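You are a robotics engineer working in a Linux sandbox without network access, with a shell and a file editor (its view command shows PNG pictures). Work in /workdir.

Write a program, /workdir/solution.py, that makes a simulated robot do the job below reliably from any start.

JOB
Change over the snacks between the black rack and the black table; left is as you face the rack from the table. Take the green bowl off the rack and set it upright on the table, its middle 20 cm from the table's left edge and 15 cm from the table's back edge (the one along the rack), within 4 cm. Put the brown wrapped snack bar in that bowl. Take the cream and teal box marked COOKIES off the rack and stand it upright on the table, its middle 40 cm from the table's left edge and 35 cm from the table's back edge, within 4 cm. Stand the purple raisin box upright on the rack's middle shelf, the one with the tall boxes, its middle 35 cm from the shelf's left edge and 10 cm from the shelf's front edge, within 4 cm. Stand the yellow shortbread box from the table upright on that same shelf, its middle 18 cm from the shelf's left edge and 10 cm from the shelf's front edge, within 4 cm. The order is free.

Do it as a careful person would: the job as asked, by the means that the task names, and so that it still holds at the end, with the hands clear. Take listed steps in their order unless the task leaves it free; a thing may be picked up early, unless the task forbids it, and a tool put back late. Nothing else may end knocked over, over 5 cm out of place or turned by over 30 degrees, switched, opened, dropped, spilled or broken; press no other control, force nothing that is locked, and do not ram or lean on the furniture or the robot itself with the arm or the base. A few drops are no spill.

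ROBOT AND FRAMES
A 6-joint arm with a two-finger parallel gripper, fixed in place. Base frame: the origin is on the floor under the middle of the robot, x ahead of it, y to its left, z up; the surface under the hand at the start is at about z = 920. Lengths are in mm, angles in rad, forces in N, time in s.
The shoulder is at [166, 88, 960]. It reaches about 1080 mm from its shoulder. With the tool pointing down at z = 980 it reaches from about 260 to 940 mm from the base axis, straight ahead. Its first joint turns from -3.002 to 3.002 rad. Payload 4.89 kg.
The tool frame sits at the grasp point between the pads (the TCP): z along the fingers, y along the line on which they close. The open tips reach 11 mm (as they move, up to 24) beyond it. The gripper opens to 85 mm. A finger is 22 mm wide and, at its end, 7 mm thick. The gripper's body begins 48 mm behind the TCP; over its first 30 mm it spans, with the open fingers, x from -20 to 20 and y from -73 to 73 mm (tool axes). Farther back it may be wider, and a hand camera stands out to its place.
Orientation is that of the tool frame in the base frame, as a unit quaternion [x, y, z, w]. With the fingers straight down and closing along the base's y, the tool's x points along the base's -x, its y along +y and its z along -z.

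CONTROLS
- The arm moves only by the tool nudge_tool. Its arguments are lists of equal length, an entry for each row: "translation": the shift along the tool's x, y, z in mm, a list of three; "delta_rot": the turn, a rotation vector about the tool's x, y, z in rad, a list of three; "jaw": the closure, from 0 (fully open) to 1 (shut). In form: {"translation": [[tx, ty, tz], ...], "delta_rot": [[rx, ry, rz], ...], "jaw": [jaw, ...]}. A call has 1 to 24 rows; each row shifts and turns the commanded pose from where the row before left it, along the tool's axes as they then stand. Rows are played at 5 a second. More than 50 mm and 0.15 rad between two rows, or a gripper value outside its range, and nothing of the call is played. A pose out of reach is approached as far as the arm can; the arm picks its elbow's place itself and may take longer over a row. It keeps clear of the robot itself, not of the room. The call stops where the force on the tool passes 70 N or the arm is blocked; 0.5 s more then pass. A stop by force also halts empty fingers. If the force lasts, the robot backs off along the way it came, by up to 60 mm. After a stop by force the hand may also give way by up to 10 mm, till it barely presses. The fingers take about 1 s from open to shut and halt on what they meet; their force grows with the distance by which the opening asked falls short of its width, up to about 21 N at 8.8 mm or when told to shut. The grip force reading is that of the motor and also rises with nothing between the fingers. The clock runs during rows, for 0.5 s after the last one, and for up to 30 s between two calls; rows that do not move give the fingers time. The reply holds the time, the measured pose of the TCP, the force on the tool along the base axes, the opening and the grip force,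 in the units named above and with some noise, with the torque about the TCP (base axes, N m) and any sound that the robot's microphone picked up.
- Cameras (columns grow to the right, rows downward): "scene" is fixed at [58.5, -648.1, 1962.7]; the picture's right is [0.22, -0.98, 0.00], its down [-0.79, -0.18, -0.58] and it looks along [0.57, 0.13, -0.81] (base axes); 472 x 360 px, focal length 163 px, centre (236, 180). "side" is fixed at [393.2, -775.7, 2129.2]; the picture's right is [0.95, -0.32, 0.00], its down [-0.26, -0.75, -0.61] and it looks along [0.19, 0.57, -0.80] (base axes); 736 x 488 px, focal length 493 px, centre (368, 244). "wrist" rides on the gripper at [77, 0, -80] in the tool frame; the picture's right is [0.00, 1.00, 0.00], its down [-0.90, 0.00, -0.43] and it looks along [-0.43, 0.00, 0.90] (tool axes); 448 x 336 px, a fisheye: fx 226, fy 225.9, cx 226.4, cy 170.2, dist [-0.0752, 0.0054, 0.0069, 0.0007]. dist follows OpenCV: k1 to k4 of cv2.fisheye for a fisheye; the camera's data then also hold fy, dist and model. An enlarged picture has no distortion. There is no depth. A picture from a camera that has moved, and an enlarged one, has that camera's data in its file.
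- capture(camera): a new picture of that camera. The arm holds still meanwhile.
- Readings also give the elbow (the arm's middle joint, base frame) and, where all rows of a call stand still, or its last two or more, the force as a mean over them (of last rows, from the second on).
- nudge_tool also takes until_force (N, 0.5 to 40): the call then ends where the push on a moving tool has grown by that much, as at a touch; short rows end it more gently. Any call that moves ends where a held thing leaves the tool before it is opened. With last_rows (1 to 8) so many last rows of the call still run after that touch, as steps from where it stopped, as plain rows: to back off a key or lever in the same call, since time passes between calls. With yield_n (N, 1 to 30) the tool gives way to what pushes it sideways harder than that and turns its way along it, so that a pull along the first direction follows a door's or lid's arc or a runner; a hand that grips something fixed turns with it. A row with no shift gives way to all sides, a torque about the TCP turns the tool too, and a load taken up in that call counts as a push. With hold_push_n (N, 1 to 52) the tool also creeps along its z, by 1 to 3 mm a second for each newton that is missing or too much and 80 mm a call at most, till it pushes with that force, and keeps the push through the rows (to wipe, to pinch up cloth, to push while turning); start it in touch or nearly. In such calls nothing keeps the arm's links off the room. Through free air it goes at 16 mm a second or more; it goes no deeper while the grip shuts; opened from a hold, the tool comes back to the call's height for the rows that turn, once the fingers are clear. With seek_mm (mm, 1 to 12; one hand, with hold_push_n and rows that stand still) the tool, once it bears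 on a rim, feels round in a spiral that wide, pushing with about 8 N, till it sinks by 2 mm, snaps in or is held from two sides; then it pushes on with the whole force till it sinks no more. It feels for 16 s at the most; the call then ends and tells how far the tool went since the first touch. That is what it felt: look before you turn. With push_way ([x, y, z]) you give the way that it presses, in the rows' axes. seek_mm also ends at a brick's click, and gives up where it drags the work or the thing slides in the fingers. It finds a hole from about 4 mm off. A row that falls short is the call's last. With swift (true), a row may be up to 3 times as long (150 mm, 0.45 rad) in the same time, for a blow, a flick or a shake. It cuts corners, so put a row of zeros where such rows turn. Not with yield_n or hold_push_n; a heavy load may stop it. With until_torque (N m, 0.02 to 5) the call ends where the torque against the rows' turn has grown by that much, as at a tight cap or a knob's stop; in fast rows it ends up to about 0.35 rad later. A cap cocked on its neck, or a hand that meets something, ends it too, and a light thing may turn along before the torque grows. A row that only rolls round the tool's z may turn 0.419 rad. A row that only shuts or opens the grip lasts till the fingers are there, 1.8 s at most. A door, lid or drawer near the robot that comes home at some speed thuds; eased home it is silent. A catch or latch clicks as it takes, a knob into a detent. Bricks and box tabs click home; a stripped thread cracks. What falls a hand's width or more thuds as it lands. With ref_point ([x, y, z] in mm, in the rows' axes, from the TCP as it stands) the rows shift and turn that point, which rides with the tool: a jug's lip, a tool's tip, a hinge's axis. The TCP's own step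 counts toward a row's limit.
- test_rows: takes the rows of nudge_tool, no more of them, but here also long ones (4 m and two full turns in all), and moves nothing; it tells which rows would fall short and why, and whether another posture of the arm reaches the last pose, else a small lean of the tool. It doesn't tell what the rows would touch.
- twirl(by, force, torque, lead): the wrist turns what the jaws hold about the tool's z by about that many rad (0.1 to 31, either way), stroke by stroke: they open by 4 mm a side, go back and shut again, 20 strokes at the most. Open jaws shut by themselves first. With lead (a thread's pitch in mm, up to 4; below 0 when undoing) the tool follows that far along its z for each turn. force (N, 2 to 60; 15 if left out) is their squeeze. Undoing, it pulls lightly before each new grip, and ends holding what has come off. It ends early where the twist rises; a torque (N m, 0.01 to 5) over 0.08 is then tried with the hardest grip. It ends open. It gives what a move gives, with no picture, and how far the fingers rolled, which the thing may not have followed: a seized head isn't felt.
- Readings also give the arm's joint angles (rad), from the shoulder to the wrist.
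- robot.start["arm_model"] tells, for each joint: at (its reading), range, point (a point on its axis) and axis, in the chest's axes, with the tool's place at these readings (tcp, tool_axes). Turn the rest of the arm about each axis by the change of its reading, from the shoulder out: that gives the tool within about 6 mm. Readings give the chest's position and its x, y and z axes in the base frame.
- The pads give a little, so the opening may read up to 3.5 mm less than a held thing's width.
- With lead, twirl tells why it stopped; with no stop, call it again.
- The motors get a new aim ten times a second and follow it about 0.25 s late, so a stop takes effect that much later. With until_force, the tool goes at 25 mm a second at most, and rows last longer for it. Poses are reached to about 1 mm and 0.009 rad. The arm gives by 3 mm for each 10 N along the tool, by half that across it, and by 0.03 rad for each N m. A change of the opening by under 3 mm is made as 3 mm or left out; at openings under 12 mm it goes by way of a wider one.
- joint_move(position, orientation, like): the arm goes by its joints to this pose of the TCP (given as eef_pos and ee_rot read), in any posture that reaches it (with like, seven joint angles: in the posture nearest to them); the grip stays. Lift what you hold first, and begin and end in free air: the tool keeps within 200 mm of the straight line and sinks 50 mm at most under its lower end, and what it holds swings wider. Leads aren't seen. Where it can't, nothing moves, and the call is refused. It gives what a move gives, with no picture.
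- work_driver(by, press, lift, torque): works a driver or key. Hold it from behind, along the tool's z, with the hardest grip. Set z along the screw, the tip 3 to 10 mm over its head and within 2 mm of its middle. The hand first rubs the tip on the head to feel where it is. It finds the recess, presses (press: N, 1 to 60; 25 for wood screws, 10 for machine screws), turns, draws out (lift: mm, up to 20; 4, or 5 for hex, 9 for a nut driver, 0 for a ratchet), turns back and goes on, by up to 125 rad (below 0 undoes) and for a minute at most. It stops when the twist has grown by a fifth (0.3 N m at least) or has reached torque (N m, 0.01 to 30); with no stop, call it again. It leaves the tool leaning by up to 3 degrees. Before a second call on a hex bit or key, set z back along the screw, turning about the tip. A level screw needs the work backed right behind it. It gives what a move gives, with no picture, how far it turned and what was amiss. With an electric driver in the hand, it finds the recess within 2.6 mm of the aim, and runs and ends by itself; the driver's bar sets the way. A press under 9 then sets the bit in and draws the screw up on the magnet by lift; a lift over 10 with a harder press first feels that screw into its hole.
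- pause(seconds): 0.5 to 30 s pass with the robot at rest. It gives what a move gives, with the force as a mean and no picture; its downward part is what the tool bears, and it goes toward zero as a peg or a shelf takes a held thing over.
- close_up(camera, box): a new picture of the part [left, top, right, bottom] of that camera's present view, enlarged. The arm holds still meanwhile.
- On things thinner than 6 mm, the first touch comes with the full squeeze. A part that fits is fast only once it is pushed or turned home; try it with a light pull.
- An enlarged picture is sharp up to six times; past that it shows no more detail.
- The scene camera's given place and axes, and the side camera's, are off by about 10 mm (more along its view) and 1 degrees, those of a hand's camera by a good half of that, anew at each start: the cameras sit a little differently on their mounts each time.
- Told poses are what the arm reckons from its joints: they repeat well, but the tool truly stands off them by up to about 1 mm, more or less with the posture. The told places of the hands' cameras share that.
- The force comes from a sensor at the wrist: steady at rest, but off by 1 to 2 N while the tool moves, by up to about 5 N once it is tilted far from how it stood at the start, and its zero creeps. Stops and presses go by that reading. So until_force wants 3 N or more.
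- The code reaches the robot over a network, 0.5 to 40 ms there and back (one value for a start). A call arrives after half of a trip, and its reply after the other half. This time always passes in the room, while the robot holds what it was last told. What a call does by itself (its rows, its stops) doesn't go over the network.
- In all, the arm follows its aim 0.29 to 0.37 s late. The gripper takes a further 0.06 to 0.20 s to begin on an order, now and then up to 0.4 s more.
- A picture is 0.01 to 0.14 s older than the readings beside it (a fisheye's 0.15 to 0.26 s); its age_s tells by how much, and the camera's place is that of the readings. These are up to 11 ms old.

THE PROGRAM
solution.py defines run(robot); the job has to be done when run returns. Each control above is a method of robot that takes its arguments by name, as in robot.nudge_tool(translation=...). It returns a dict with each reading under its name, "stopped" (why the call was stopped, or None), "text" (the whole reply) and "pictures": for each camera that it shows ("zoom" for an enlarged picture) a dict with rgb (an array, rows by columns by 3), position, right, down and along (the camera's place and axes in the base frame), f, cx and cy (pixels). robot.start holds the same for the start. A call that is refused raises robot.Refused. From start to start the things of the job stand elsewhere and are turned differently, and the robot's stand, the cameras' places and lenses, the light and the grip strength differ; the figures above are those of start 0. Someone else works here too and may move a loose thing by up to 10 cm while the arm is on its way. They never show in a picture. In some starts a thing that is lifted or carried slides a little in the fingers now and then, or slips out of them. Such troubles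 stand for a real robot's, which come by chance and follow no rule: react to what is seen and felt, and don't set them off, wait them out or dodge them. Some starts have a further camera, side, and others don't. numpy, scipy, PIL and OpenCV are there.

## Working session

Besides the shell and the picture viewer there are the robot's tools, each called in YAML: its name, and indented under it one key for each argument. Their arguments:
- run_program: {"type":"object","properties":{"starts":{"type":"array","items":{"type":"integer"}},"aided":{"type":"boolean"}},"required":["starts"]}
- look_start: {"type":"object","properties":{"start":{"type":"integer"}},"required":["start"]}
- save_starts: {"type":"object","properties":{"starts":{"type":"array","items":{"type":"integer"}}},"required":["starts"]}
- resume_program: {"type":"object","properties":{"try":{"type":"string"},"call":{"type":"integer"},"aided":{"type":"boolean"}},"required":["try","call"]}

Start 0 reads:
t: 0.0
eef_pos: [358.7, -148.3, 1505.1]
ee_rot: [0.0, 1.0, 0.0, 0.001]
wrist_force: [0.0, 0.0, 0.0]
ft_torque: [0.0, 0.0, 0.0]
opening: 85.1
grasp_force: 0.0
joint angles: [-0.876, 0.162, 0.0, 0.194, 0.356, 1.569, -0.874]
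elbow: [109.0, -48.1, 1378.8]
chest position: [-0.0, 0.0, 959.9]
chest axes: [[1.0, 0.0004, 0.0], [-0.0004, 1.0, 0.0], [0.0, 0.0, 1.0]]
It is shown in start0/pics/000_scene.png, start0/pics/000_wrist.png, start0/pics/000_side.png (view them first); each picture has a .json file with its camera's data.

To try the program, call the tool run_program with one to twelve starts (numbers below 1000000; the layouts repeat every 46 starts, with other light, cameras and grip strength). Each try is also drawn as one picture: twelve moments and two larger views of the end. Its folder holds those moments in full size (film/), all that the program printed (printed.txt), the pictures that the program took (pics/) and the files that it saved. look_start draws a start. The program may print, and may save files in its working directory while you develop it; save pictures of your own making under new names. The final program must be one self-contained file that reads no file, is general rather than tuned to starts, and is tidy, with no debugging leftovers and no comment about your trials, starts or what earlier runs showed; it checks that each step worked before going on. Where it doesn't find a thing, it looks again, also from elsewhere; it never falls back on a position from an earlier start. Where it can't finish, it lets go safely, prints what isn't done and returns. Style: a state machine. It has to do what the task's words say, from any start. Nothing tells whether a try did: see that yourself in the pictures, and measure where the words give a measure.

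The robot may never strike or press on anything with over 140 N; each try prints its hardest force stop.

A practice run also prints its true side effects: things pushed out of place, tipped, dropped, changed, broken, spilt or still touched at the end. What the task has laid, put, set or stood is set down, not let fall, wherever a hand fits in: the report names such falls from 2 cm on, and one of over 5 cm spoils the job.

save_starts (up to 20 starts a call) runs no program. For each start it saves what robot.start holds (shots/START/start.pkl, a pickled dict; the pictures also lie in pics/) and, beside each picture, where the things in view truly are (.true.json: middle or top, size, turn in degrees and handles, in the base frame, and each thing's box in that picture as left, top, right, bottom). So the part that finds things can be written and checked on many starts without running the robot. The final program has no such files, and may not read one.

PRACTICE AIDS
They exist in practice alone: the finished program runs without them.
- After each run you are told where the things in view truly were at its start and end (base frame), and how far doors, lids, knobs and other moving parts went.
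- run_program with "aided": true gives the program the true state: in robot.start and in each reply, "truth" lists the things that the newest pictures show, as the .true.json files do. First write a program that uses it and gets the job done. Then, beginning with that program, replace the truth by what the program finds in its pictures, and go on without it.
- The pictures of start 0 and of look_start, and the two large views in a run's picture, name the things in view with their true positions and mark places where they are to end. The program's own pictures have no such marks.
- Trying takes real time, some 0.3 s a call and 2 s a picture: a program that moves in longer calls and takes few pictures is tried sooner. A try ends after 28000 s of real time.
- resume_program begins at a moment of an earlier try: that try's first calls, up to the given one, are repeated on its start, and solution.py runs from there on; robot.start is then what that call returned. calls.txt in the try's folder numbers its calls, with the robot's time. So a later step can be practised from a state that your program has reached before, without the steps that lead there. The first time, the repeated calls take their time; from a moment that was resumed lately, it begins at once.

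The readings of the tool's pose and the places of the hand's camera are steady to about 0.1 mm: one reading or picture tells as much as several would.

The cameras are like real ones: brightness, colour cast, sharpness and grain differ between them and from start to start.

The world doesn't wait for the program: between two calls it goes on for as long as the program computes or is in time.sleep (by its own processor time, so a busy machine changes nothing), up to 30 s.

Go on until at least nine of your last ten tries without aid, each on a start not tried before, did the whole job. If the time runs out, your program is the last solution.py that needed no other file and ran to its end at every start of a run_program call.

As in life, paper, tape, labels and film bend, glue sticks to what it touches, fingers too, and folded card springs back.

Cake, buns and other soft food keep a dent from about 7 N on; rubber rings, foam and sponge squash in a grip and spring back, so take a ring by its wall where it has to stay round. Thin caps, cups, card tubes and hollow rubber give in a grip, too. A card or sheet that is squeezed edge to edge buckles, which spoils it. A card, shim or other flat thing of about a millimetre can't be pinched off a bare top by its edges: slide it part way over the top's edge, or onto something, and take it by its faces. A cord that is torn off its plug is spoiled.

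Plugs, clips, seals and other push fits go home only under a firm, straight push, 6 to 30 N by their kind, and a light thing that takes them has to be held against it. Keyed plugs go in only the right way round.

```bash
cd /workdir; ls -laR . | head -50; cat start0/pics/*.json; nproc; python3 -V; pip list 2>/dev/null
```

```text
.:
total 16
drwxr-xr-x  4 agent agent 4096 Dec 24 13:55 .
drwxr-xr-x 22 root  root  4096 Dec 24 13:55 ..
drwxr-xr-x  2 agent agent 4096 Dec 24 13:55 pics
drwxr-xr-x  3 agent agent 4096 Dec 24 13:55 start0

./pics:
total 8
drwxr-xr-x 2 agent agent 4096 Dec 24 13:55 .
drwxr-xr-x 4 agent agent 4096 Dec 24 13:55 ..

./start0:
total 12
drwxr-xr-x 3 agent agent 4096 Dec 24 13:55 .
drwxr-xr-x 4 agent agent 4096 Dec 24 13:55 ..
drwxr-xr-x 2 agent agent 4096 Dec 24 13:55 pics

./start0/pics:
total 1064
drwxr-xr-x 2 agent agent   4096 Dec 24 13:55 .
drwxr-xr-x 3 agent agent   4096 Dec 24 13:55 ..
-rw-r--r-- 1 agent agent    195 Jan  1  1970 000_scene.json
-rw-r--r-- 1 agent agent 269587 Jan  1  1970 000_scene.png
-rw-r--r-- 1 agent agent    195 Jan  1  1970 000_side.json
-rw-r--r-- 1 agent agent 571499 Jan  1  1970 000_side.png
-rw-r--r-- 1 agent agent    269 Jan  1  1970 000_wrist.json
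-rw-r--r-- 1 agent agent 223249 Jan  1  1970 000_wrist.png
{"position": [58.5, -648.1, 1962.7], "right": [0.2204, -0.9754, 0.0], "down": [-0.7942, -0.1794, -0.5806], "along": [0.5663, 0.128, -0.8142], "f": 162.8, "cx": 236.0, "cy": 180.0, "age_s": 0.064}{"position": [393.2, -775.7, 2129.2], "right": [0.9471, -0.321, 0.0], "down": [-0.2552, -0.753, -0.6065], "along": [0.1947, 0.5744, -0.7951], "f": 493.1, "cx": 368.0, "cy": 244.0, "age_s": 0.082}{"position": [282.3, -149.2, 1584.6], "right": [0.0003, 1.0, -0.0], "down": [0.9019, -0.0002, 0.4321], "along": [0.4321, -0.0002, -0.9019], "f": 226.0, "cx": 226.4, "cy": 170.2, "fy": 225.9, "dist": [-0.0752, 0.0054, 0.0069, 0.0007], "model": "fisheye", "age_s": 0.182}2
Python 3.13.15
```

View /workdir/start0/pics/000_scene.png

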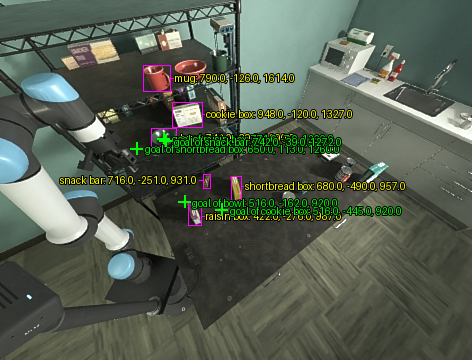

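View /workdir/start0/pics/000_wrist.png

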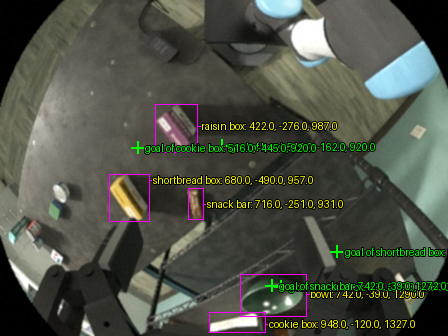

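View /workdir/start0/pics/000_side.png

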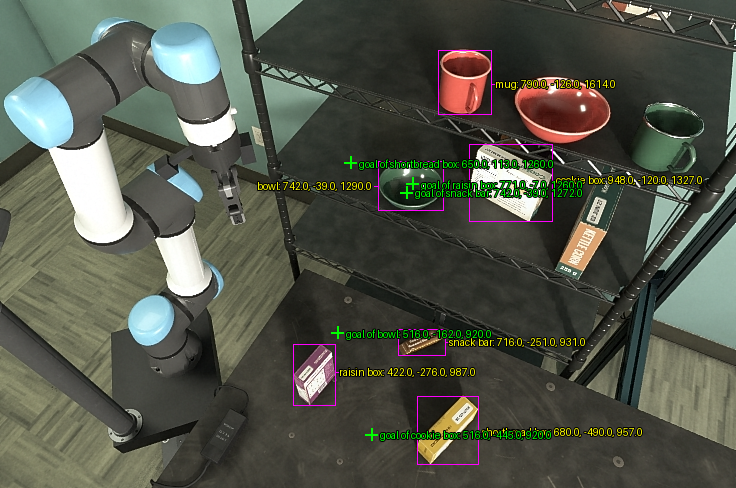

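save_starts:
  starts: [0,1,2,3,4,5,6,7,8,9,10,11,12,13,14,15,16,17,18,19]

```text
shots/0: start.pkl, pics/000_scene.true.json, pics/000_wrist.true.json, pics/000_side.true.json
shots/1: start.pkl, pics/000_scene.true.json, pics/000_wrist.true.json, pics/000_side.true.json
shots/2: start.pkl, pics/000_scene.true.json, pics/000_wrist.true.json, pics/000_side.true.json
shots/3: start.pkl, pics/000_scene.true.json, pics/000_wrist.true.json, pics/000_side.true.json
shots/4: start.pkl, pics/000_scene.true.json, pics/000_wrist.true.json, pics/000_side.true.json
shots/5: start.pkl, pics/000_scene.true.json, pics/000_wrist.true.json, pics/000_side.true.json
shots/6: start.pkl, pics/000_scene.true.json, pics/000_wrist.true.json, pics/000_side.true.json
shots/7: start.pkl, pics/000_scene.true.json, pics/000_wrist.true.json, pics/000_side.true.json
shots/8: start.pkl, pics/000_scene.true.json, pics/000_wrist.true.json, pics/000_side.true.json
shots/9: start.pkl, pics/000_scene.true.json, pics/000_wrist.true.json, pics/000_side.true.json
shots/10: start.pkl, pics/000_scene.true.json, pics/000_wrist.true.json, pics/000_side.true.json
shots/11: start.pkl, pics/000_scene.true.json, pics/000_wrist.true.json, pics/000_side.true.json
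shots/12: start.pkl, pics/000_scene.true.json, pics/000_wrist.true.json, pics/000_side.true.json
shots/13: start.pkl, pics/000_scene.true.json, pics/000_wrist.true.json, pics/000_side.true.json
shots/14: start.pkl, pics/000_scene.true.json, pics/000_wrist.true.json, pics/000_side.true.json
shots/15: start.pkl, pics/000_scene.true.json, pics/000_wrist.true.json, pics/000_side.true.json
shots/16: start.pkl, pics/000_scene.true.json, pics/000_wrist.true.json, pics/000_side.true.json
shots/17: start.pkl, pics/000_scene.true.json, pics/000_wrist.true.json, pics/000_side.true.json
shots/18: start.pkl, pics/000_scene.true.json, pics/000_wrist.true.json, pics/000_side.true.json
shots/19: start.pkl, pics/000_scene.true.json, pics/000_wrist.true.json, pics/000_side.true.json
```

save_starts:
  starts: [20,21,22,23,24,25,26,27,28,29,30,31,32,33,34,35,36,37,38,39]

```text
shots/20: start.pkl, pics/000_scene.true.json, pics/000_wrist.true.json, pics/000_side.true.json
shots/21: start.pkl, pics/000_scene.true.json, pics/000_wrist.true.json, pics/000_side.true.json
shots/22: start.pkl, pics/000_scene.true.json, pics/000_wrist.true.json, pics/000_side.true.json
shots/23: start.pkl, pics/000_scene.true.json, pics/000_wrist.true.json, pics/000_side.true.json
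shots/24: start.pkl, pics/000_scene.true.json, pics/000_wrist.true.json, pics/000_side.true.json
shots/25: start.pkl, pics/000_scene.true.json, pics/000_wrist.true.json, pics/000_side.true.json
shots/26: start.pkl, pics/000_scene.true.json, pics/000_wrist.true.json, pics/000_side.true.json
shots/27: start.pkl, pics/000_scene.true.json, pics/000_wrist.true.json, pics/000_side.true.json
shots/28: start.pkl, pics/000_scene.true.json, pics/000_wrist.true.json, pics/000_side.true.json
shots/29: start.pkl, pics/000_scene.true.json, pics/000_wrist.true.json, pics/000_side.true.json
shots/30: start.pkl, pics/000_scene.true.json, pics/000_wrist.true.json, pics/000_side.true.json
shots/31: start.pkl, pics/000_scene.true.json, pics/000_wrist.true.json, pics/000_side.true.json
shots/32: start.pkl, pics/000_scene.true.json, pics/000_wrist.true.json, pics/000_side.true.json
shots/33: start.pkl, pics/000_scene.true.json, pics/000_wrist.true.json, pics/000_side.true.json
shots/34: start.pkl, pics/000_scene.true.json, pics/000_wrist.true.json, pics/000_side.true.json
shots/35: start.pkl, pics/000_scene.true.json, pics/000_wrist.true.json, pics/000_side.true.json
shots/36: start.pkl, pics/000_scene.true.json, pics/000_wrist.true.json, pics/000_side.true.json
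shots/37: start.pkl, pics/000_scene.true.json, pics/000_wrist.true.json, pics/000_side.true.json
shots/38: start.pkl, pics/000_scene.true.json, pics/000_wrist.true.json, pics/000_side.true.json
shots/39: start.pkl, pics/000_scene.true.json, pics/000_wrist.true.json, pics/000_side.true.json
```

```bash
cd /workdir; ls -R shots/0; for f in shots/0/pics/*.true.json; do echo $f; cat $f; echo; done; python3 -c "
import pickle
s=pickle.load(open('shots/0/start.pkl','rb'))
for k,v in s.items():
    if k!='pictures': print(k,':',v)
    else:
        for c,p in v.items(): print(c,{a:(b if a!='rgb' else b.shape) for a,b in p.items()})
"; python3 -c "
import numpy, scipy, cv2, PIL; print(numpy.__version__, scipy.__version__, cv2.__version__, PIL.__version__)"; python3 -c "import matplotlib" ; python3 -c "import sklearn"; python3 -c "import torch"; which gcc g++; free -g
```

```text
shots/0:
pics
start.pkl

shots/0/pics:
000_scene.json
000_scene.png
000_scene.true.json
000_side.json
000_side.png
000_side.true.json
000_wrist.json
000_wrist.png
000_wrist.true.json
shots/0/pics/000_scene.true.json
{"time_s": 0.0, "things": [{"name": "bowl", "centre": [742.0, -39.0, 1290.0], "size": [144.0, 140.0, 49.0], "yaw": 131.0, "tilt": 0, "foot_top_z": [1265.0, 1314.0], "box": [151, 128, 176, 146]}, {"name": "black table", "top": [709.0, -729.0, 920.0], "size": [1438.0, 791.0], "yaw": -45.0}, {"name": "cookie box", "centre": [948.0, -120.0, 1327.0], "size": [162.0, 37.0, 124.0], "yaw": 121.0, "tilt": 0, "foot_top_z": [1265.0, 1389.0], "box": [172, 102, 202, 127]}, {"name": "raisin box", "centre": [422.0, -276.0, 987.0], "size": [98.0, 36.0, 135.0], "yaw": -146.0, "tilt": 0, "foot_top_z": [920.0, 1055.0], "box": [188, 202, 201, 225]}, {"name": "rack's box shelf", "top": [977.0, 83.0, 1265.0], "size":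 [815.0, 588.0], "yaw": -45.0}, {"name": "shortbread box", "centre": [680.0, -490.0, 957.0], "size": [150.0, 45.0, 75.0], "yaw": -156.0, "tilt": 0, "foot_top_z": [920.0, 995.0], "box": [231, 176, 241, 200]}, {"name": "snack bar", "centre": [716.0, -251.0, 931.0], "size": [125.0, 34.0, 21.0], "yaw": 6.0, "tilt": 0, "foot_top_z": [920.0, 941.0], "box": [203, 174, 210, 188]}, {"name": "mug", "centre": [790.0, -126.0, 1614.0], "size": [114.0, 80.0, 76.0], "yaw": -98.0, "tilt": 0, "foot_top_z": [1576.0, 1652.0], "handles": [[783.0, -177.0, 1620.0]], "box": [143, 65, 170, 91]}]}
shots/0/pics/000_side.true.json
{"time_s": 0.0, "things": [{"name": "bowl", "centre": [742.0, -39.0, 1290.0], "size": [144.0, 140.0, 49.0], "yaw": 131.0, "tilt": 0, "foot_top_z": [1265.0, 1314.0], "box": [378, 161, 443, 210]}, {"name": "black table", "top": [709.0, -729.0, 920.0], "size": [1438.0, 791.0], "yaw": -45.0}, {"name": "cookie box", "centre": [948.0, -120.0, 1327.0], "size": [162.0, 37.0, 124.0], "yaw": 121.0, "tilt": 0, "foot_top_z": [1265.0, 1389.0], "box": [469, 144, 552, 221]}, {"name": "raisin box", "centre": [422.0, -276.0, 987.0], "size": [98.0, 36.0, 135.0], "yaw": -146.0, "tilt": 0, "foot_top_z": [920.0, 1055.0], "box": [293, 344, 335, 405]}, {"name": "rack's box shelf", "top": [977.0, 83.0, 1265.0], "size": [815.0, 588.0], "yaw": -45.0}, {"name": "shortbread box", "centre": [680.0, -490.0, 957.0], "size": [150.0, 45.0, 75.0], "yaw": -156.0, "tilt": 0, "foot_top_z": [920.0, 995.0], "box": [417, 396, 478, 464]}, {"name": "snack bar", "centre": [716.0, -251.0, 931.0], "size": [125.0, 34.0, 21.0], "yaw": 6.0, "tilt": 0, "foot_top_z": [920.0, 941.0], "box": [398, 329, 445, 355]}, {"name": "mug", "centre": [790.0, -126.0, 1614.0], "size": [114.0, 80.0, 76.0], "yaw": -98.0, "tilt": 0, "foot_top_z":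 [1576.0, 1652.0], "handles": [[783.0, -177.0, 1620.0]], "box": [438, 50, 491, 114]}]}
shots/0/pics/000_wrist.true.json
{"time_s": 0.0, "things": [{"name": "bowl", "centre": [742.0, -39.0, 1290.0], "size": [144.0, 140.0, 49.0], "yaw": 131.0, "tilt": 0, "foot_top_z": [1265.0, 1314.0], "box": [240, 274, 306, 316]}, {"name": "black table", "top": [709.0, -729.0, 920.0], "size": [1438.0, 791.0], "yaw": -45.0}, {"name": "cookie box", "centre": [948.0, -120.0, 1327.0], "size": [162.0, 37.0, 124.0], "yaw": 121.0, "tilt": 0, "foot_top_z": [1265.0, 1389.0], "box": [209, 312, 265, 332]}, {"name": "raisin box", "centre": [422.0, -276.0, 987.0], "size": [98.0, 36.0, 135.0], "yaw": -146.0, "tilt": 0, "foot_top_z": [920.0, 1055.0], "box": [155, 104, 197, 152]}, {"name": "rack's box shelf", "top": [977.0, 83.0, 1265.0], "size": [815.0, 588.0], "yaw": -45.0}, {"name": "shortbread box", "centre": [680.0, -490.0, 957.0], "size": [150.0, 45.0, 75.0], "yaw": -156.0, "tilt": 0, "foot_top_z": [920.0, 995.0], "box": [109, 174, 149, 221]}, {"name": "snack bar", "centre": [716.0, -251.0, 931.0], "size": [125.0, 34.0, 21.0], "yaw": 6.0, "tilt": 0, "foot_top_z": [920.0, 941.0], "box": [188, 188, 203, 219]}, {"name": "mug", "centre": [790.0, -126.0, 1614.0], "size": [114.0, 80.0, 76.0], "yaw": -98.0, "tilt": 0, "foot_top_z": [1576.0, 1652.0], "handles": [[783.0, -177.0, 1620.0]]}]}
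stopped : None
text : t: 0.0
eef_pos: [358.7, -148.3, 1505.1]
ee_rot: [0.0, 1.0, 0.0, 0.001]
wrist_force: [0.0, 0.0, 0.0]
ft_torque: [0.0, 0.0, 0.0]
opening: 85.1
grasp_force: 0.0
joint angles: [-0.876, 0.162, 0.0, 0.194, 0.356, 1.569, -0.874]
elbow: [109.0, -48.1, 1378.8]
chest position: [-0.0, 0.0, 959.9]
chest axes: [[1.0, 0.0004, 0.0], [-0.0004, 1.0, 0.0], [0.0, 0.0, 1.0]]
t : 0.0
eef_pos : [358.7, -148.3, 1505.1]
ee_rot : [0.0, 1.0, 0.0, 0.001]
wrist_force : [0.0, 0.0, 0.0]
ft_torque : [0.0, 0.0, 0.0]
opening : 85.1
grasp_force : 0.0
joint angles : [-0.876, 0.162, 0.0, 0.194, 0.356, 1.569, -0.874]
elbow : [109.0, -48.1, 1378.8]
chest position : [-0.0, 0.0, 959.9]
chest axes : [[1.0, 0.0004, 0.0], [-0.0004, 1.0, 0.0], [0.0, 0.0, 1.0]]
scene {'position': array([  58.5, -648.1, 1962.7]), 'right': array([ 0.2204, -0.9754,  0.    ]), 'down': array([-0.7942, -0.1794, -0.5806]), 'along': array([ 0.5663,  0.128 , -0.8142]), 'f': 162.8, 'cx': 236.0, 'cy': 180.0, 'age_s': 0.064, 'rgb': (360, 472, 3)}
wrist {'position': array([ 282.3, -149.2, 1584.6]), 'right': array([ 3.e-04,  1.e+00, -0.e+00]), 'down': array([ 9.019e-01, -2.000e-04,  4.321e-01]), 'along': array([ 4.321e-01, -2.000e-04, -9.019e-01]), 'f': 226.0, 'cx': 226.4, 'cy': 170.2, 'fy': 225.9, 'dist': array([-0.0752,  0.0054,  0.0069,  0.0007]), 'model': 'fisheye', 'age_s': 0.182, 'rgb': (336, 448, 3)}
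side {'position': array([ 393.2, -775.7, 2129.2]), 'right': array([ 0.9471, -0.321 ,  0.    ]), 'down': array([-0.2552, -0.753 , -0.6065]), 'along': array([ 0.1947,  0.5744, -0.7951]), 'f': 493.1, 'cx': 368.0, 'cy': 244.0, 'age_s': 0.082, 'rgb': (488, 736, 3)}
arm_model : {'at': [-0.87546, 0.16214, 0.0, 0.19338, 0.35675, 1.5694, -0.87511], 'range': [[-2.96706, 2.96706], [-1.65806, 1.95477], [0.0, 0.0], [0.03491, 2.86234], [-1.15192, 4.76475], [-2.96706, 2.96706], [-3.05433, 3.05433]], 'point': [[60.0, 0.0, 0.0], [166.0, 88.4, 0.0], [166.0, 88.4, 0.0], [109.3, -48.2, 419.4], [196.7, -152.9, 786.9], [294.2, -71.6, 786.9], [358.5, -148.4, 687.0]], 'axis': [[0.0, 0.0, 1.0], [0.7678, 0.6407, 0.0], [0.0, 0.0, 0.0], [0.7678, 0.6407, 0.0], [-0.7678, -0.6407, 0.0], [-0.6407, 0.7678, -0.0012], [0.0018, -0.0001, -1.0]], 'slides': [False, False, False, False, False, False, False], 'tcp': [358.8, -148.4, 545.0], 'tool_axes': [[-1.0, 0.0004, -0.0018], [0.0004, 1.0, -0.0001], [0.0018, -0.0001, -1.0]]}
2.3.5 1.16.1 4.12.0 12.3.0
               total        used        free      shared  buff/cache   available
Mem:               3           0           3           0           0           3
Swap:              0           0           0Traceback (most recent call last):
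  File "<string>", line 1, in <module>
    import matplotlib
ModuleNotFoundError: No module named 'matplotlib'
Traceback (most recent call last):
  File "<string>", line 1, in <module>
    import sklearn
ModuleNotFoundError: No module named 'sklearn'
Traceback (most recent call last):
  File "<string>", line 1, in <module>
    import torch
ModuleNotFoundError: No module named 'torch'
which: no gcc in (/usr/local/sbin:/usr/local/bin:/usr/sbin:/usr/bin:/sbin:/bin)
which: no g++ in (/usr/local/sbin:/usr/local/bin:/usr/sbin:/usr/bin:/sbin:/bin)
```

save_starts:
  starts: [40,41,42,43,44,45,46,47,48,49,50,51]

```text
shots/40: start.pkl, pics/000_scene.true.json, pics/000_wrist.true.json, pics/000_side.true.json
shots/41: start.pkl, pics/000_scene.true.json, pics/000_wrist.true.json, pics/000_side.true.json
shots/42: start.pkl, pics/000_scene.true.json, pics/000_wrist.true.json, pics/000_side.true.json
shots/43: start.pkl, pics/000_scene.true.json, pics/000_wrist.true.json, pics/000_side.true.json
shots/44: start.pkl, pics/000_scene.true.json, pics/000_wrist.true.json, pics/000_side.true.json
shots/45: start.pkl, pics/000_scene.true.json, pics/000_wrist.true.json, pics/000_side.true.json
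shots/46: start.pkl, pics/000_scene.true.json, pics/000_wrist.true.json, pics/000_side.true.json
shots/47: start.pkl, pics/000_scene.true.json, pics/000_wrist.true.json, pics/000_side.true.json
shots/48: start.pkl, pics/000_scene.true.json, pics/000_wrist.true.json, pics/000_side.true.json
shots/49: start.pkl, pics/000_scene.true.json, pics/000_wrist.true.json, pics/000_side.true.json
shots/50: start.pkl, pics/000_scene.true.json, pics/000_wrist.true.json, pics/000_side.true.json
shots/51: start.pkl, pics/000_scene.true.json, pics/000_wrist.true.json, pics/000_side.true.json
```

```bash
cd /workdir; cat > tab.py <<'E'
import json,glob,pickle,numpy as np,os
def things(i):
    d={}
    for f in glob.glob(f'shots/{i}/pics/*.true.json'):
        for t in json.load(open(f))['things']:
            d.setdefault(t['name'],t)
    return d
if __name__=='__main__':
  for i in range(52):
    if not os.path.exists(f'shots/{i}'): continue
    s=pickle.load(open(f'shots/{i}/start.pkl','rb'))
    d=things(i)
    print(i,list(s['pictures']),s['eef_pos'],s['ee_rot'],s['chest position'])
    for n,t in d.items():
        print('    ',n,t.get('centre',t.get('top')),t['size'],t['yaw'],t.get('tilt'))
E
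python3 tab.py | head -150
```

```text
0 ['scene', 'wrist', 'side'] [358.7, -148.3, 1505.1] [0.0, 1.0, 0.0, 0.001] [-0.0, 0.0, 959.9]
     bowl [742.0, -39.0, 1290.0] [144.0, 140.0, 49.0] 131.0 0
     black table [709.0, -729.0, 920.0] [1438.0, 791.0] -45.0 None
     cookie box [948.0, -120.0, 1327.0] [162.0, 37.0, 124.0] 121.0 0
     raisin box [422.0, -276.0, 987.0] [98.0, 36.0, 135.0] -146.0 0
     rack's box shelf [977.0, 83.0, 1265.0] [815.0, 588.0] -45.0 None
     shortbread box [680.0, -490.0, 957.0] [150.0, 45.0, 75.0] -156.0 0
     snack bar [716.0, -251.0, 931.0] [125.0, 34.0, 21.0] 6.0 0
     mug [790.0, -126.0, 1614.0] [114.0, 80.0, 76.0] -98.0 0
1 ['scene', 'wrist', 'side'] [496.3, 20.3, 1230.1] [-0.001, 1.0, 0.0, 0.001] [0.2, 0.1, 960.0]
     bowl [769.0, -549.0, 1290.0] [144.0, 140.0, 49.0] -2.0 0
     black table [86.0, -967.0, 920.0] [1438.0, 791.0] -90.0 None
     cookie box [696.0, -708.0, 1327.0] [162.0, 37.0, 124.0] 31.0 0
     raisin box [214.0, -473.0, 987.0] [98.0, 36.0, 135.0] -57.0 0
     rack's box shelf [849.0, -583.0, 1265.0] [815.0, 588.0] -90.0 None
     shortbread box [318.0, -779.0, 957.0] [150.0, 45.0, 75.0] -4.0 0
     snack bar [377.0, -660.0, 931.0] [125.0, 34.0, 21.0] -56.0 0
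2 ['scene', 'wrist', 'side'] [278.9, -269.7, 1503.9] [-0.001, 1.0, 0.0, 0.0] [0.2, 0.1, 960.0]
     bowl [822.0, -92.0, 1290.0] [144.0, 140.0, 49.0] -45.0 0
     black table [745.0, -764.0, 920.0] [1438.0, 791.0] -45.0 None
     cookie box [903.0, -246.0, 1327.0] [162.0, 37.0, 124.0] -50.0 0
     raisin box [496.0, -336.0, 987.0] [98.0, 36.0, 135.0] -141.0 0
     rack's box shelf [1012.0, 47.0, 1265.0] [815.0, 588.0] -45.0 None
     shortbread box [759.0, -481.0, 957.0] [150.0, 45.0, 75.0] -38.0 0
     snack bar [694.0, -229.0, 931.0] [125.0, 34.0, 21.0] 36.0 0
3 ['scene', 'wrist', 'side'] [279.4, -269.1, 1504.7] [0.0, 1.0, -0.001, 0.0] [-0.1, -0.1, 959.9]
     bowl [769.0, -11.0, 1290.0] [144.0, 140.0, 49.0] 132.0 0
     black table [744.0, -765.0, 920.0] [1438.0, 791.0] -45.0 None
     cookie box [957.0, -165.0, 1327.0] [162.0, 37.0, 124.0] 12.0 0
     raisin box [436.0, -331.0, 987.0] [98.0, 36.0, 135.0] -122.0 0
     rack's box shelf [1012.0, 47.0, 1265.0] [815.0, 588.0] -45.0 None
     shortbread box [721.0, -509.0, 957.0] [150.0, 45.0, 75.0] 45.0 0
     snack bar [731.0, -313.0, 931.0] [125.0, 34.0, 21.0] 23.0 0
4 ['scene', 'wrist', 'side'] [510.0, 175.4, 1229.4] [0.001, 1.0, 0.001, -0.001] [0.0, -0.1, 960.1]
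     bowl [643.0, -546.0, 1290.0] [144.0, 140.0, 49.0] 139.0 0
     black table [-14.0, -1017.0, 920.0] [1438.0, 791.0] -90.0 None
     cookie box [576.0, -779.0, 1327.0] [162.0, 37.0, 124.0] 38.0 0
     raisin box [53.0, -528.0, 987.0] [98.0, 36.0, 135.0] -22.0 0
     rack's box shelf [749.0, -633.0, 1265.0] [815.0, 588.0] -90.0 None
     shortbread box [127.0, -827.0, 957.0] [150.0, 45.0, 75.0] 15.0 0
     snack bar [377.0, -762.0, 931.0] [125.0, 34.0, 21.0] -78.0 0
5 ['scene', 'wrist', 'side'] [371.5, 112.0, 1504.8] [-0.001, 1.0, 0.0, 0.0] [-0.1, -0.2, 960.1]
     bowl [940.0, 11.0, 1290.0] [144.0, 140.0, 49.0] 103.0 0
     black table [815.0, -764.0, 920.0] [1438.0, 791.0] -45.0 None
     cookie box [964.0, -234.0, 1327.0] [162.0, 37.0, 124.0] -46.0 0
     raisin box [504.0, -322.0, 987.0] [98.0, 36.0, 135.0] -54.0 0
     rack's box shelf [1083.0, 47.0, 1265.0] [815.0, 588.0] -45.0 None
     shortbread box [792.0, -509.0, 957.0] [150.0, 45.0, 75.0] 45.0 0
     snack bar [752.0, -341.0, 931.0] [125.0, 34.0, 21.0] -81.0 0
6 ['scene', 'wrist', 'side'] [371.1, 113.4, 1504.9] [-0.001, 1.0, 0.0, 0.0] [0.0, 0.0, 959.8]
     bowl [963.0, 114.0, 1290.0] [144.0, 140.0, 49.0] -79.0 0
     black table [815.0, -694.0, 920.0] [1438.0, 791.0] -45.0 None
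     cookie box [1001.0, -144.0, 1327.0] [162.0, 37.0, 124.0] 19.0 0
     raisin box [501.0, -254.0, 987.0] [98.0, 36.0, 135.0] -9.0 0
     rack's box shelf [1083.0, 118.0, 1265.0] [815.0, 588.0] -45.0 None
     shortbread box [828.0, -415.0, 957.0] [150.0, 45.0, 75.0] 58.0 0
     snack bar [771.0, -174.0, 931.0] [125.0, 34.0, 21.0] 55.0 0
7 ['scene', 'wrist', 'side'] [511.5, 145.9, 1230.1] [0.0, 1.0, 0.0, 0.0] [0.0, 0.0, 960.2]
     bowl [565.0, 519.0, 1290.0] [144.0, 140.0, 49.0] 83.0 0
     black table [1017.0, -15.0, 920.0] [1438.0, 791.0] 0.0 None
     cookie box [760.0, 550.0, 1327.0] [162.0, 37.0, 124.0] 72.0 0
     raisin box [509.0, -22.0, 987.0] [98.0, 36.0, 135.0] -115.0 0
     shortbread box [837.0, 94.0, 957.0] [150.0, 45.0, 75.0] -54.0 0
     snack bar [635.0, 361.0, 931.0] [125.0, 34.0, 21.0] -6.0 0Traceback (most recent call last):
  File "/workdir/tab.py", line 15, in <module>
    print('    ',n,t.get('centre',t.get('top')),t['size'],t['yaw'],t.get('tilt'))
                                                ~^^^^^^^^
KeyError: 'size'
```

```bash
cd /workdir; cat shots/7/pics/000_scene.true.json; echo; cat > tab2.py <<'E'
from tab import *
np.set_printoptions(suppress=True,precision=0,linewidth=200)
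for i in range(52):
    s=pickle.load(open(f'shots/{i}/start.pkl','rb'))
    d=things(i)
    T=d['black table']; a=np.radians(T['yaw']); u=np.array([np.cos(a),np.sin(a)]); v=np.array([-u[1],u[0]])
    c=np.array(T['top'][:2]); o=c-u*T['size'][0]/2+v*T['size'][1]/2
    f=lambda p:np.array([(np.array(p[:2])-o)@u,(np.array(p[:2])-o)@v])
    R=d.get("rack's box shelf",{})
    print(i,''.join(k[0:2] for k in s['pictures']),'yaw',T['yaw'],T['size'],T['top'][2],'o',o,'robot',f([0,0]),'tcp',f(s['eef_pos']),s['eef_pos'][2],'rack',f(R['top']) if 'top' in R else R, R.get('size'),R.get('yaw'),R.get('top',[0,0,0])[2])
    print('      ',' '.join(f"{n[:5]} {f(d[n]['centre'])} {(d[n]['yaw']-T['yaw']+90)%180-90:.0f} {d[n]['centre'][2]:.0f}" for n in ['bowl','cookie box','raisin box','shortbread box','snack bar'] if n in d), [n for n in d if n not in ['bowl','cookie box','raisin box','shortbread box','snack bar','black table',"rack's box shelf"]])
E
python3 tab2.py
```

```text
{"time_s": 0.0, "things": [{"name": "bowl", "centre": [565.0, 519.0, 1290.0], "size": [144.0, 140.0, 49.0], "yaw": 83.0, "tilt": 0, "foot_top_z": [1265.0, 1314.0]}, {"name": "black table", "top": [1017.0, -15.0, 920.0], "size": [1438.0, 791.0], "yaw": 0.0}, {"name": "cookie box", "centre": [760.0, 550.0, 1327.0], "size": [162.0, 37.0, 124.0], "yaw": 72.0, "tilt": 0, "foot_top_z": [1265.0, 1389.0], "box": [350, 70, 378, 111]}, {"name": "raisin box", "centre": [509.0, -22.0, 987.0], "size": [98.0, 36.0, 135.0], "yaw": -115.0, "tilt": 0, "foot_top_z": [920.0, 1055.0], "box": [275, 198, 297, 229]}, {"name": "shortbread box", "centre": [837.0, 94.0, 957.0], "size": [150.0, 45.0, 75.0], "yaw": -54.0, "tilt": 0, "foot_top_z": [920.0, 995.0], "box": [337, 194, 373, 229]}, {"name": "snack bar", "centre": [635.0, 361.0, 931.0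], "size": [125.0, 34.0, 21.0], "yaw": -6.0, "tilt": 0, "foot_top_z": [920.0, 941.0], "box": [301, 163, 323, 172]}, {"name": "camera low-voltage lead", "centre": [308.0, -13.0, 913.0], "corners": [[352.0, 0.0, 924.0], [264.0, -15.0, 911.0], [264.0, -29.0, 890.0], [365.0, -37.0, 931.0]], "top_z": 931.0}, {"name": "camera power brick", "centre": [365.0, -105.0, 935.0], "size": [50.0, 118.0, 30.0], "yaw": 0.0, "tilt": 0, "foot_top_z": [920.0, 950.0], "box": [244, 215, 259, 242]}]}
0 scwrsi yaw -45.0 [1438.0, 791.0] 920.0 o [480.  59.] robot [-298. -381.] tcp [  61. -233.] 1505.1 rack [334. 368.] [815.0, 588.0] -45.0 1265.0
       bowl [254. 116.] -4 1290 cooki [457. 204.] -14 1327 raisi [ 196. -278.] 79 987 short [ 529. -247.] 69 957 snack [386. -53.] 51 931 ['mug']
1 scwrsi yaw -90.0 [1438.0, 791.0] 920.0 o [ 481. -248.] robot [-248. -481.] tcp [-268.   15.] 1230.1 rack [335. 368.] [815.0, 588.0] -90.0 1265.0
       bowl [301. 288.] 88 1290 cooki [460. 215.] -59 1327 raisi [ 225. -267.] 33 987 short [ 531. -163.] 86 957 snack [ 412. -104.] 34 931 []
2 scwrsi yaw -45.0 [1438.0, 791.0] 920.0 o [516.  24.] robot [-348. -382.] tcp [  40. -376.] 1503.9 rack [334. 367.] [815.0, 588.0] -45.0 1265.0
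       bowl [298. 134.] 0 1290 cooki [464.  83.] -5 1327 raisi [ 240. -269.] 84 987 short [ 529. -185.] 7 957 snack [305. -53.] 81 931 []
3 scwrsi yaw -45.0 [1438.0, 791.0] 920.0 o [515.  23.] robot [-348. -381.] tcp [  40. -373.] 1504.7 rack [334. 368.] [815.0, 588.0] -45.0 1265.0
       bowl [204. 155.] -3 1290 cooki [445. 179.] 57 1327 raisi [ 194. -306.] -77 987 short [ 522. -231.] -90 957 snack [390. -85.] 68 931 []
4 scwrsi yaw -90.0 [1438.0, 791.0] 920.0 o [ 381. -298.] robot [-298. -381.] tcp [-473.  129.] 1229.4 rack [335. 368.] [815.0, 588.0] -90.0 1265.0
       bowl [248. 262.] 49 1290 cooki [481. 195.] -52 1327 raisi [ 230. -328.] 68 987 short [ 529. -254.] -75 957 snack [464.  -4.] 12 931 []
5 scwrsi yaw -45.0 [1438.0, 791.0] 920.0 o [586.  24.] robot [-398. -432.] tcp [-214.  -90.] 1504.8 rack [335. 367.] [815.0, 588.0] -45.0 1265.0
       bowl [259. 241.] -32 1290 cooki [450.  85.] -1 1327 raisi [ 187. -303.] -9 987 short [ 522. -231.] -90 957 snack [ 375. -141.] -36 931 []
6 scwrsi yaw -45.0 [1438.0, 791.0] 920.0 o [586.  94.] robot [-348. -481.] tcp [-166. -138.] 1504.9 rack [334. 368.] [815.0, 588.0] -45.0 1265.0
       bowl [252. 280.] -34 1290 cooki [462. 125.] 64 1327 raisi [ 186. -306.] 36 987 short [ 531. -189.] -77 957 snack [320. -59.] -80 931 []
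7 scwrsi yaw 0.0 [1438.0, 791.0] 920.0 o [298. 380.] robot [-298. -380.] tcp [ 214. -235.] 1230.1 rack {} None None 0
       bowl [267. 138.] 83 1290 cooki [462. 170.] 72 1327 raisi [ 211. -402.] 65 987 short [ 539. -286.] -54 957 snack [337. -20.] -6 931 ['camera low-voltage lead', 'camera power brick']
8 scwrsi yaw -45.0 [1438.0, 791.0] 920.0 o [586.  94.] robot [-348. -481.] tcp [-32. -84.] 1229.2 rack [334. 368.] [815.0, 588.0] -45.0 1265.0
       bowl [231. 118.] 75 1290 cooki [481. 178.] 47 1327 raisi [ 239. -277.] -4 987 short [ 532. -226.] 57 957 snack [440. -60.] -58 931 ['camera low-voltage lead']
9 scwrsi yaw -45.0 [1438.0, 791.0] 920.0 o [445. -47.] robot [-348. -282.] tcp [-190.  100.] 1230.1 rack [335. 367.] [815.0, 588.0] -45.0 1265.0
       bowl [235. 138.] -10 1290 cooki [478. 167.] -33 1327 raisi [ 209. -395.] 36 987 short [ 534. -284.] -86 957 snack [467. -67.] -17 931 []
10 scwrsi yaw -45.0 [1438.0, 791.0] 920.0 o [657.  94.] robot [-398. -531.] tcp [ -33. -401.] 1505.1 rack [334. 368.] [815.0, 588.0] -45.0 1265.0
       bowl [233. 278.] 4 1290 cooki [455. 172.] -15 1327 raisi [ 228. -350.] -10 987 short [ 522. -231.] -90 957 snack [211. -16.] 10 931 []
11 scwrsi yaw -45.0 [1438.0, 791.0] 920.0 o [551.  59.] robot [-348. -432.] tcp [-229.  -62.] 1505.0 rack [334. 368.] [815.0, 588.0] -45.0 1265.0
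       bowl [279. 152.] -76 1290 cooki [464. 163.] 30 1327 raisi [ 237. -339.] 85 987 short [ 540. -293.] -68 957 snack [455. -41.] 67 931 []
12 scwrsi yaw -45.0 [1438.0, 791.0] 920.0 o [515.  23.] robot [-348. -381.] tcp [-191.  -25.] 1505.0 rack {} None None 0
       bowl [261. 254.] -48 1290 cooki [469. 143.] -67 1327 raisi [ 231. -347.] -49 987 short [ 537. -303.] -55 957 snack [565. -50.] 24 931 []
13 scwrsi yaw -45.0 [1438.0, 791.0] 920.0 o [586.  94.] robot [-348. -481.] tcp [-199. -123.] 1504.6 rack [334. 368.] [815.0, 588.0] -45.0 1265.0
       bowl [240. 114.] 82 1290 cooki [464. 219.] 73 1327 raisi [ 266. -296.] 84 987 short [ 520. -176.] 29 957 snack [465. -13.] -4 931 []
14 scwrsi yaw -45.0 [1438.0, 791.0] 920.0 o [445.  94.] robot [-248. -381.] tcp [-37. -60.] 1229.5 rack [334. 368.] [815.0, 588.0] -45.0 1265.0
       bowl [208. 221.] -44 1290 cooki [455. 191.] 1 1327 raisi [ 182. -345.] 89 987 short [ 522. -231.] -90 957 snack [456. -32.] 21 931 []
15 scwrsi yaw -45.0 [1438.0, 791.0] 920.0 o [515. 165.] robot [-248. -481.] tcp [ 140. -493.] 1504.7 rack [335. 367.] [815.0, 588.0] -45.0 1265.0
       bowl [208. 240.] -50 1290 cooki [467. 163.] -76 1327 raisi [ 235. -312.] -57 987 short [ 522. -231.] -90 957 snack [418. -36.] 44 931 []
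16 scwrsi yaw -45.0 [1438.0, 791.0] 920.0 o [586.  94.] robot [-348. -481.] tcp [ -77. -203.] 1504.8 rack [334. 368.] [815.0, 588.0] -45.0 1265.0
       bowl [204. 122.] 74 1290 cooki [460. 180.] -80 1327 raisi [ 227. -277.] -40 987 short [ 540. -219.] -69 957 snack [ 406. -157.] 32 931 []
17 scwrsi yaw -45.0 [1438.0, 791.0] 920.0 o [586.  94.] robot [-348. -481.] tcp [-147. -149.] 1504.9 rack [334. 368.] [815.0, 588.0] -45.0 1265.0
       bowl [262. 191.] -41 1290 cooki [465. 172.] -71 1327 raisi [ 219. -348.] -37 987 short [ 522. -231.] -90 957 snack [ 351. -122.] -45 931 []
18 scwrsi yaw -45.0 [1438.0, 791.0] 920.0 o [586.  94.] robot [-348. -481.] tcp [  38. -444.] 1504.6 rack [334. 368.] [815.0, 588.0] -45.0 1265.0
       bowl [279. 125.] 44 1290 cooki [481. 150.] -30 1327 raisi [ 243. -331.] -82 987 short [ 525. -280.] -85 957 snack [ 406. -123.] 83 931 []
19 scwrsi yaw -45.0 [1438.0, 791.0] 920.0 o [516.  24.] robot [-348. -382.] tcp [-208.  -20.] 1504.9 rack [334. 367.] [815.0, 588.0] -45.0 1265.0
       bowl [254. 150.] -37 1290 cooki [481. 157.] 40 1327 raisi [ 225. -321.] -80 987 short [ 541. -246.] 57 957 snack [510. -87.] 3 931 []
20 scwrsi yaw -45.0 [1438.0, 791.0] 920.0 o [445.  23.] robot [-299. -331.] tcp [  88. -290.] 1504.8 rack [334. 368.] [815.0, 588.0] -45.0 1265.0
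       bowl [278. 117.] -81 1290 cooki [462. 125.] 64 1327 raisi [ 190. -377.] 7 987 short [ 539. -301.] 80 957 snack [ 467. -106.] 27 931 []
21 scwrsi yaw -45.0 [1438.0, 791.0] 920.0 o [516.  24.] robot [-348. -382.] tcp [-113.  -73.] 1504.7 rack [334. 367.] [815.0, 588.0] -45.0 1265.0
       bowl [206. 158.] 88 1290 cooki [461. 167.] -64 1327 raisi [ 189. -365.] 31 987 short [ 537. -262.] 65 957 snack [ 334. -105.] -32 931 []
22 scwrsi yaw -45.0 [1438.0, 791.0] 920.0 o [445.  24.] robot [-298. -332.] tcp [-186.   41.] 1504.8 rack [334. 367.] [815.0, 588.0] -45.0 1265.0
       bowl [198. 138.] 5 1290 cooki [464. 227.] -57 1327 raisi [ 217. -309.] -70 987 short [ 522. -231.] -90 957 snack [ 317. -144.] 78 931 []
23 scwrsi yaw -45.0 [1438.0, 791.0] 920.0 o [516.  24.] robot [-348. -382.] tcp [  38. -341.] 1504.8 rack [334. 367.] [815.0, 588.0] -45.0 1265.0
       bowl [234. 163.] 45 1290 cooki [461. 157.] 19 1327 raisi [ 192. -321.] -31 987 short [ 529. -236.] 82 957 snack [440. -82.] -37 931 []
24 scwrsi yaw -45.0 [1438.0, 791.0] 920.0 o [551. -12.] robot [-398. -381.] tcp [ -13. -333.] 1505.1 rack [334. 368.] [815.0, 588.0] -45.0 1265.0
       bowl [278. 180.] 74 1290 cooki [462. 229.] 42 1327 raisi [ 191. -307.] -87 987 short [ 529. -191.] -16 957 snack [ 522. -103.] 10 931 []
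25 scwrsi yaw -45.0 [1438.0, 791.0] 920.0 o [516.  24.] robot [-348. -382.] tcp [ -61. -121.] 1504.5 rack [334. 367.] [815.0, 588.0] -45.0 1265.0
       bowl [186. 174.] 8 1290 cooki [455. 162.] -15 1327 raisi [ 184. -358.] 81 987 short [ 528. -280.] 88 957 snack [550. -68.] -62 931 []
26 scwrsi yaw -90.0 [1438.0, 791.0] 920.0 o [ 380. -298.] robot [-298. -380.] tcp [-46. -85.] 1504.9 rack [335. 369.] [815.0, 588.0] -90.0 1265.0
       bowl [217. 261.] -66 1290 cooki [455. 245.] 51 1327 raisi [ 233. -340.] -49 987 short [ 522. -230.] -90 957 snack [334. -73.] 68 931 ['mug']
27 scwrsi yaw -45.0 [1438.0, 791.0] 920.0 o [515. 165.] robot [-248. -481.] tcp [ 130. -393.] 1504.8 rack [334. 368.] [815.0, 588.0] -45.0 1265.0
       bowl [296. 290.] 83 1290 cooki [470. 186.] -34 1327 raisi [ 199. -307.] 28 987 short [ 539. -264.] -73 957 snack [ 386. -143.] -73 931 []
28 scwrsi yaw 0.0 [1438.0, 791.0] 920.0 o [348. 480.] robot [-348. -480.] tcp [  32. -303.] 1229.2 rack [335. 368.] [815.0, 588.0] 0.0 1265.0
       bowl [188. 190.] -71 1290 cooki [457. 116.] 74 1327 raisi [ 186. -290.] 17 987 short [ 522. -230.] -90 957 snack [ 384. -124.] -57 931 ['camera low-voltage lead', 'camera power brick']
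29 scwrsi yaw -45.0 [1438.0, 791.0] 920.0 o [586.  94.] robot [-348. -481.] tcp [-32. -83.] 1229.6 rack [334. 368.] [815.0, 588.0] -45.0 1265.0
       bowl [224. 223.] -54 1290 cooki [450.  75.] -7 1327 raisi [ 246. -310.] -69 987 short [ 527. -293.] 66 957 snack [426. -72.] 28 931 ['camera low-voltage lead']
30 scwrsi yaw -45.0 [1438.0, 791.0] 920.0 o [516.  24.] robot [-348. -382.] tcp [   8. -227.] 1505.1 rack [334. 367.] [815.0, 588.0] -45.0 1265.0
       bowl [212. 205.] -5 1290 cooki [452. 181.] -84 1327 raisi [ 220. -276.] -81 987 short [ 522. -232.] -90 957 snack [ 356. -127.] 32 931 []
31 scwrsi yaw -45.0 [1438.0, 791.0] 920.0 o [515. 165.] robot [-248. -481.] tcp [ 45. -53.] 1229.8 rack [335. 367.] [815.0, 588.0] -45.0 1265.0
       bowl [196. 137.] -67 1290 cooki [463. 173.] 61 1327 raisi [ 226. -371.] -23 987 short [ 504. -258.] 86 957 snack [392. -55.] 46 931 []
32 scwrsi yaw -45.0 [1438.0, 791.0] 920.0 o [445.  24.] robot [-298. -332.] tcp [  49. -159.] 1504.8 rack [334. 367.] [815.0, 588.0] -45.0 1265.0
       bowl [203. 173.] -37 1290 cooki [454. 199.] -4 1327 raisi [ 202. -310.] -71 987 short [ 522. -231.] -90 957 snack [402. -62.] 80 931 ['mug']
33 scwrsi yaw -45.0 [1438.0, 791.0] 920.0 o [516.  24.] robot [-348. -382.] tcp [-169.  -38.] 1505.4 rack [334. 367.] [815.0, 588.0] -45.0 1265.0
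       bowl [255. 140.] 81 1290 cooki [472. 146.] 59 1327 raisi [ 233. -342.] -6 987 short [ 522. -232.] -90 957 snack [ 375. -165.] 37 931 []
34 scwrsi yaw -45.0 [1438.0, 791.0] 920.0 o [551.  59.] robot [-348. -432.] tcp [-165.  -89.] 1505.1 rack [334. 368.] [815.0, 588.0] -45.0 1265.0
       bowl [235. 205.] -30 1290 cooki [462. 125.] 64 1327 raisi [ 187. -343.] -15 987 short [ 522. -231.] -90 957 snack [329. -66.] 74 931 []
35 scwrsi yaw -90.0 [1438.0, 791.0] 920.0 o [ 381. -348.] robot [-348. -381.] tcp [-504.  130.] 1229.5 rack [335. 368.] [815.0, 588.0] -90.0 1265.0
       bowl [205. 231.] -64 1290 cooki [461. 194.] -85 1327 raisi [ 228. -310.] -8 987 short [ 522. -231.] -90 957 snack [ 527. -123.] -2 931 []
36 scwrsi yaw 0.0 [1438.0, 791.0] 920.0 o [348. 480.] robot [-348. -480.] tcp [ 161. -297.] 1229.8 rack [335. 368.] [815.0, 588.0] 0.0 1265.0
       bowl [220. 176.] -52 1290 cooki [465. 148.] -52 1327 raisi [ 209. -300.] 82 987 short [ 521. -284.] 88 957 snack [569. -64.] -48 931 ['camera power brick', 'camera low-voltage lead']
37 scwrsi yaw -45.0 [1438.0, 791.0] 920.0 o [515. 165.] robot [-248. -481.] tcp [-152. -105.] 1504.7 rack [334. 368.] [815.0, 588.0] -45.0 1265.0
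       bowl [243. 136.] 5 1290 cooki [467. 193.] -24 1327 raisi [ 237. -259.] -25 987 short [ 522. -178.] -2 957 snack [288.  -4.] 6 931 []
38 scwrsi yaw -45.0 [1438.0, 791.0] 920.0 o [515.  23.] robot [-348. -381.] tcp [  40. -379.] 1504.2 rack [334. 368.] [815.0, 588.0] -45.0 1265.0
       bowl [290. 247.] 28 1290 cooki [472. 181.] 78 1327 raisi [ 220. -323.] 85 987 short [ 522. -231.] -90 957 snack [527. -55.] 82 931 []
39 scwrsi yaw -45.0 [1438.0, 791.0] 920.0 o [551.  59.] robot [-348. -432.] tcp [  -1. -257.] 1504.8 rack [335. 367.] [815.0, 588.0] -45.0 1265.0
       bowl [213. 138.] -85 1290 cooki [462. 146.] -61 1327 raisi [ 237. -275.] -80 987 short [ 522. -231.] -90 957 snack [ 402. -113.] 57 931 []
40 scwrsi yaw -45.0 [1438.0, 791.0] 920.0 o [445.  24.] robot [-298. -332.] tcp [  4. -88.] 1505.4 rack [334. 367.] [815.0, 588.0] -45.0 1265.0
       bowl [208. 143.] -64 1290 cooki [479. 191.] 45 1327 raisi [ 231. -370.] 41 987 short [ 528. -280.] 66 957 snack [445. -47.] 1 931 ['mug']
41 scwrsi yaw 0.0 [1438.0, 791.0] 920.0 o [298. 430.] robot [-298. -430.] tcp [  77. -226.] 1230.0 rack [335. 368.] [815.0, 588.0] 0.0 1265.0
       bowl [274. 268.] 7 1290 cooki [469. 188.] 55 1327 raisi [ 244. -330.] 87 987 short [ 534. -248.] -84 957 snack [472. -66.] 21 931 ['camera low-voltage lead', 'camera power brick']
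42 scwrsi yaw -45.0 [1438.0, 791.0] 920.0 o [445.  94.] robot [-248. -381.] tcp [-37. -60.] 1229.7 rack [334. 368.] [815.0, 588.0] -45.0 1265.0
       bowl [235. 213.] 71 1290 cooki [474. 222.] -53 1327 raisi [ 217. -280.] -39 987 short [ 522. -231.] -90 957 snack [ 357. -111.] 42 931 []
43 scwrsi yaw -45.0 [1438.0, 791.0] 920.0 o [480.  59.] robot [-298. -381.] tcp [  90. -394.] 1504.5 rack [335. 367.] [815.0, 588.0] -45.0 1265.0
       bowl [272. 266.] 7 1290 cooki [445. 194.] -49 1327 raisi [ 245. -301.] -52 987 short [ 522. -231.] -90 957 snack [ 446. -110.] -4 931 []
44 scwrsi yaw -45.0 [1438.0, 791.0] 920.0 o [480. -12.] robot [-348. -331.] tcp [-224.   36.] 1504.9 rack [334. 368.] [815.0, 588.0] -45.0 1265.0
       bowl [278. 217.] -3 1290 cooki [446. 234.] 89 1327 raisi [ 219. -316.] 4 987 short [ 522. -231.] -90 957 snack [ 340. -113.] 87 931 []
45 scwrsi yaw -90.0 [1438.0, 791.0] 920.0 o [ 481. -348.] robot [-348. -481.] tcp [-554.   25.] 1229.2 rack [335. 368.] [815.0, 588.0] -90.0 1265.0
       bowl [246. 274.] 80 1290 cooki [462. 125.] 64 1327 raisi [ 236. -346.] -77 987 short [ 522. -231.] -90 957 snack [392. -57.] 89 931 []
46 scwrsi yaw -45.0 [1438.0, 791.0] 920.0 o [480.  59.] robot [-298. -381.] tcp [-67. -70.] 1505.0 rack [334. 368.] [815.0, 588.0] -45.0 1265.0
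       bowl [254. 116.] -4 1290 cooki [457. 204.] -14 1327 raisi [ 196. -278.] 79 987 short [ 529. -247.] 69 957 snack [386. -53.] 51 931 []Traceback (most recent call last):
  File "/workdir/tab2.py", line 6, in <module>
    T=d['black table']; a=np.radians(T['yaw']); u=np.array([np.cos(a),np.sin(a)]); v=np.array([-u[1],u[0]])
      ~^^^^^^^^^^^^^^^
KeyError: 'black table'
```

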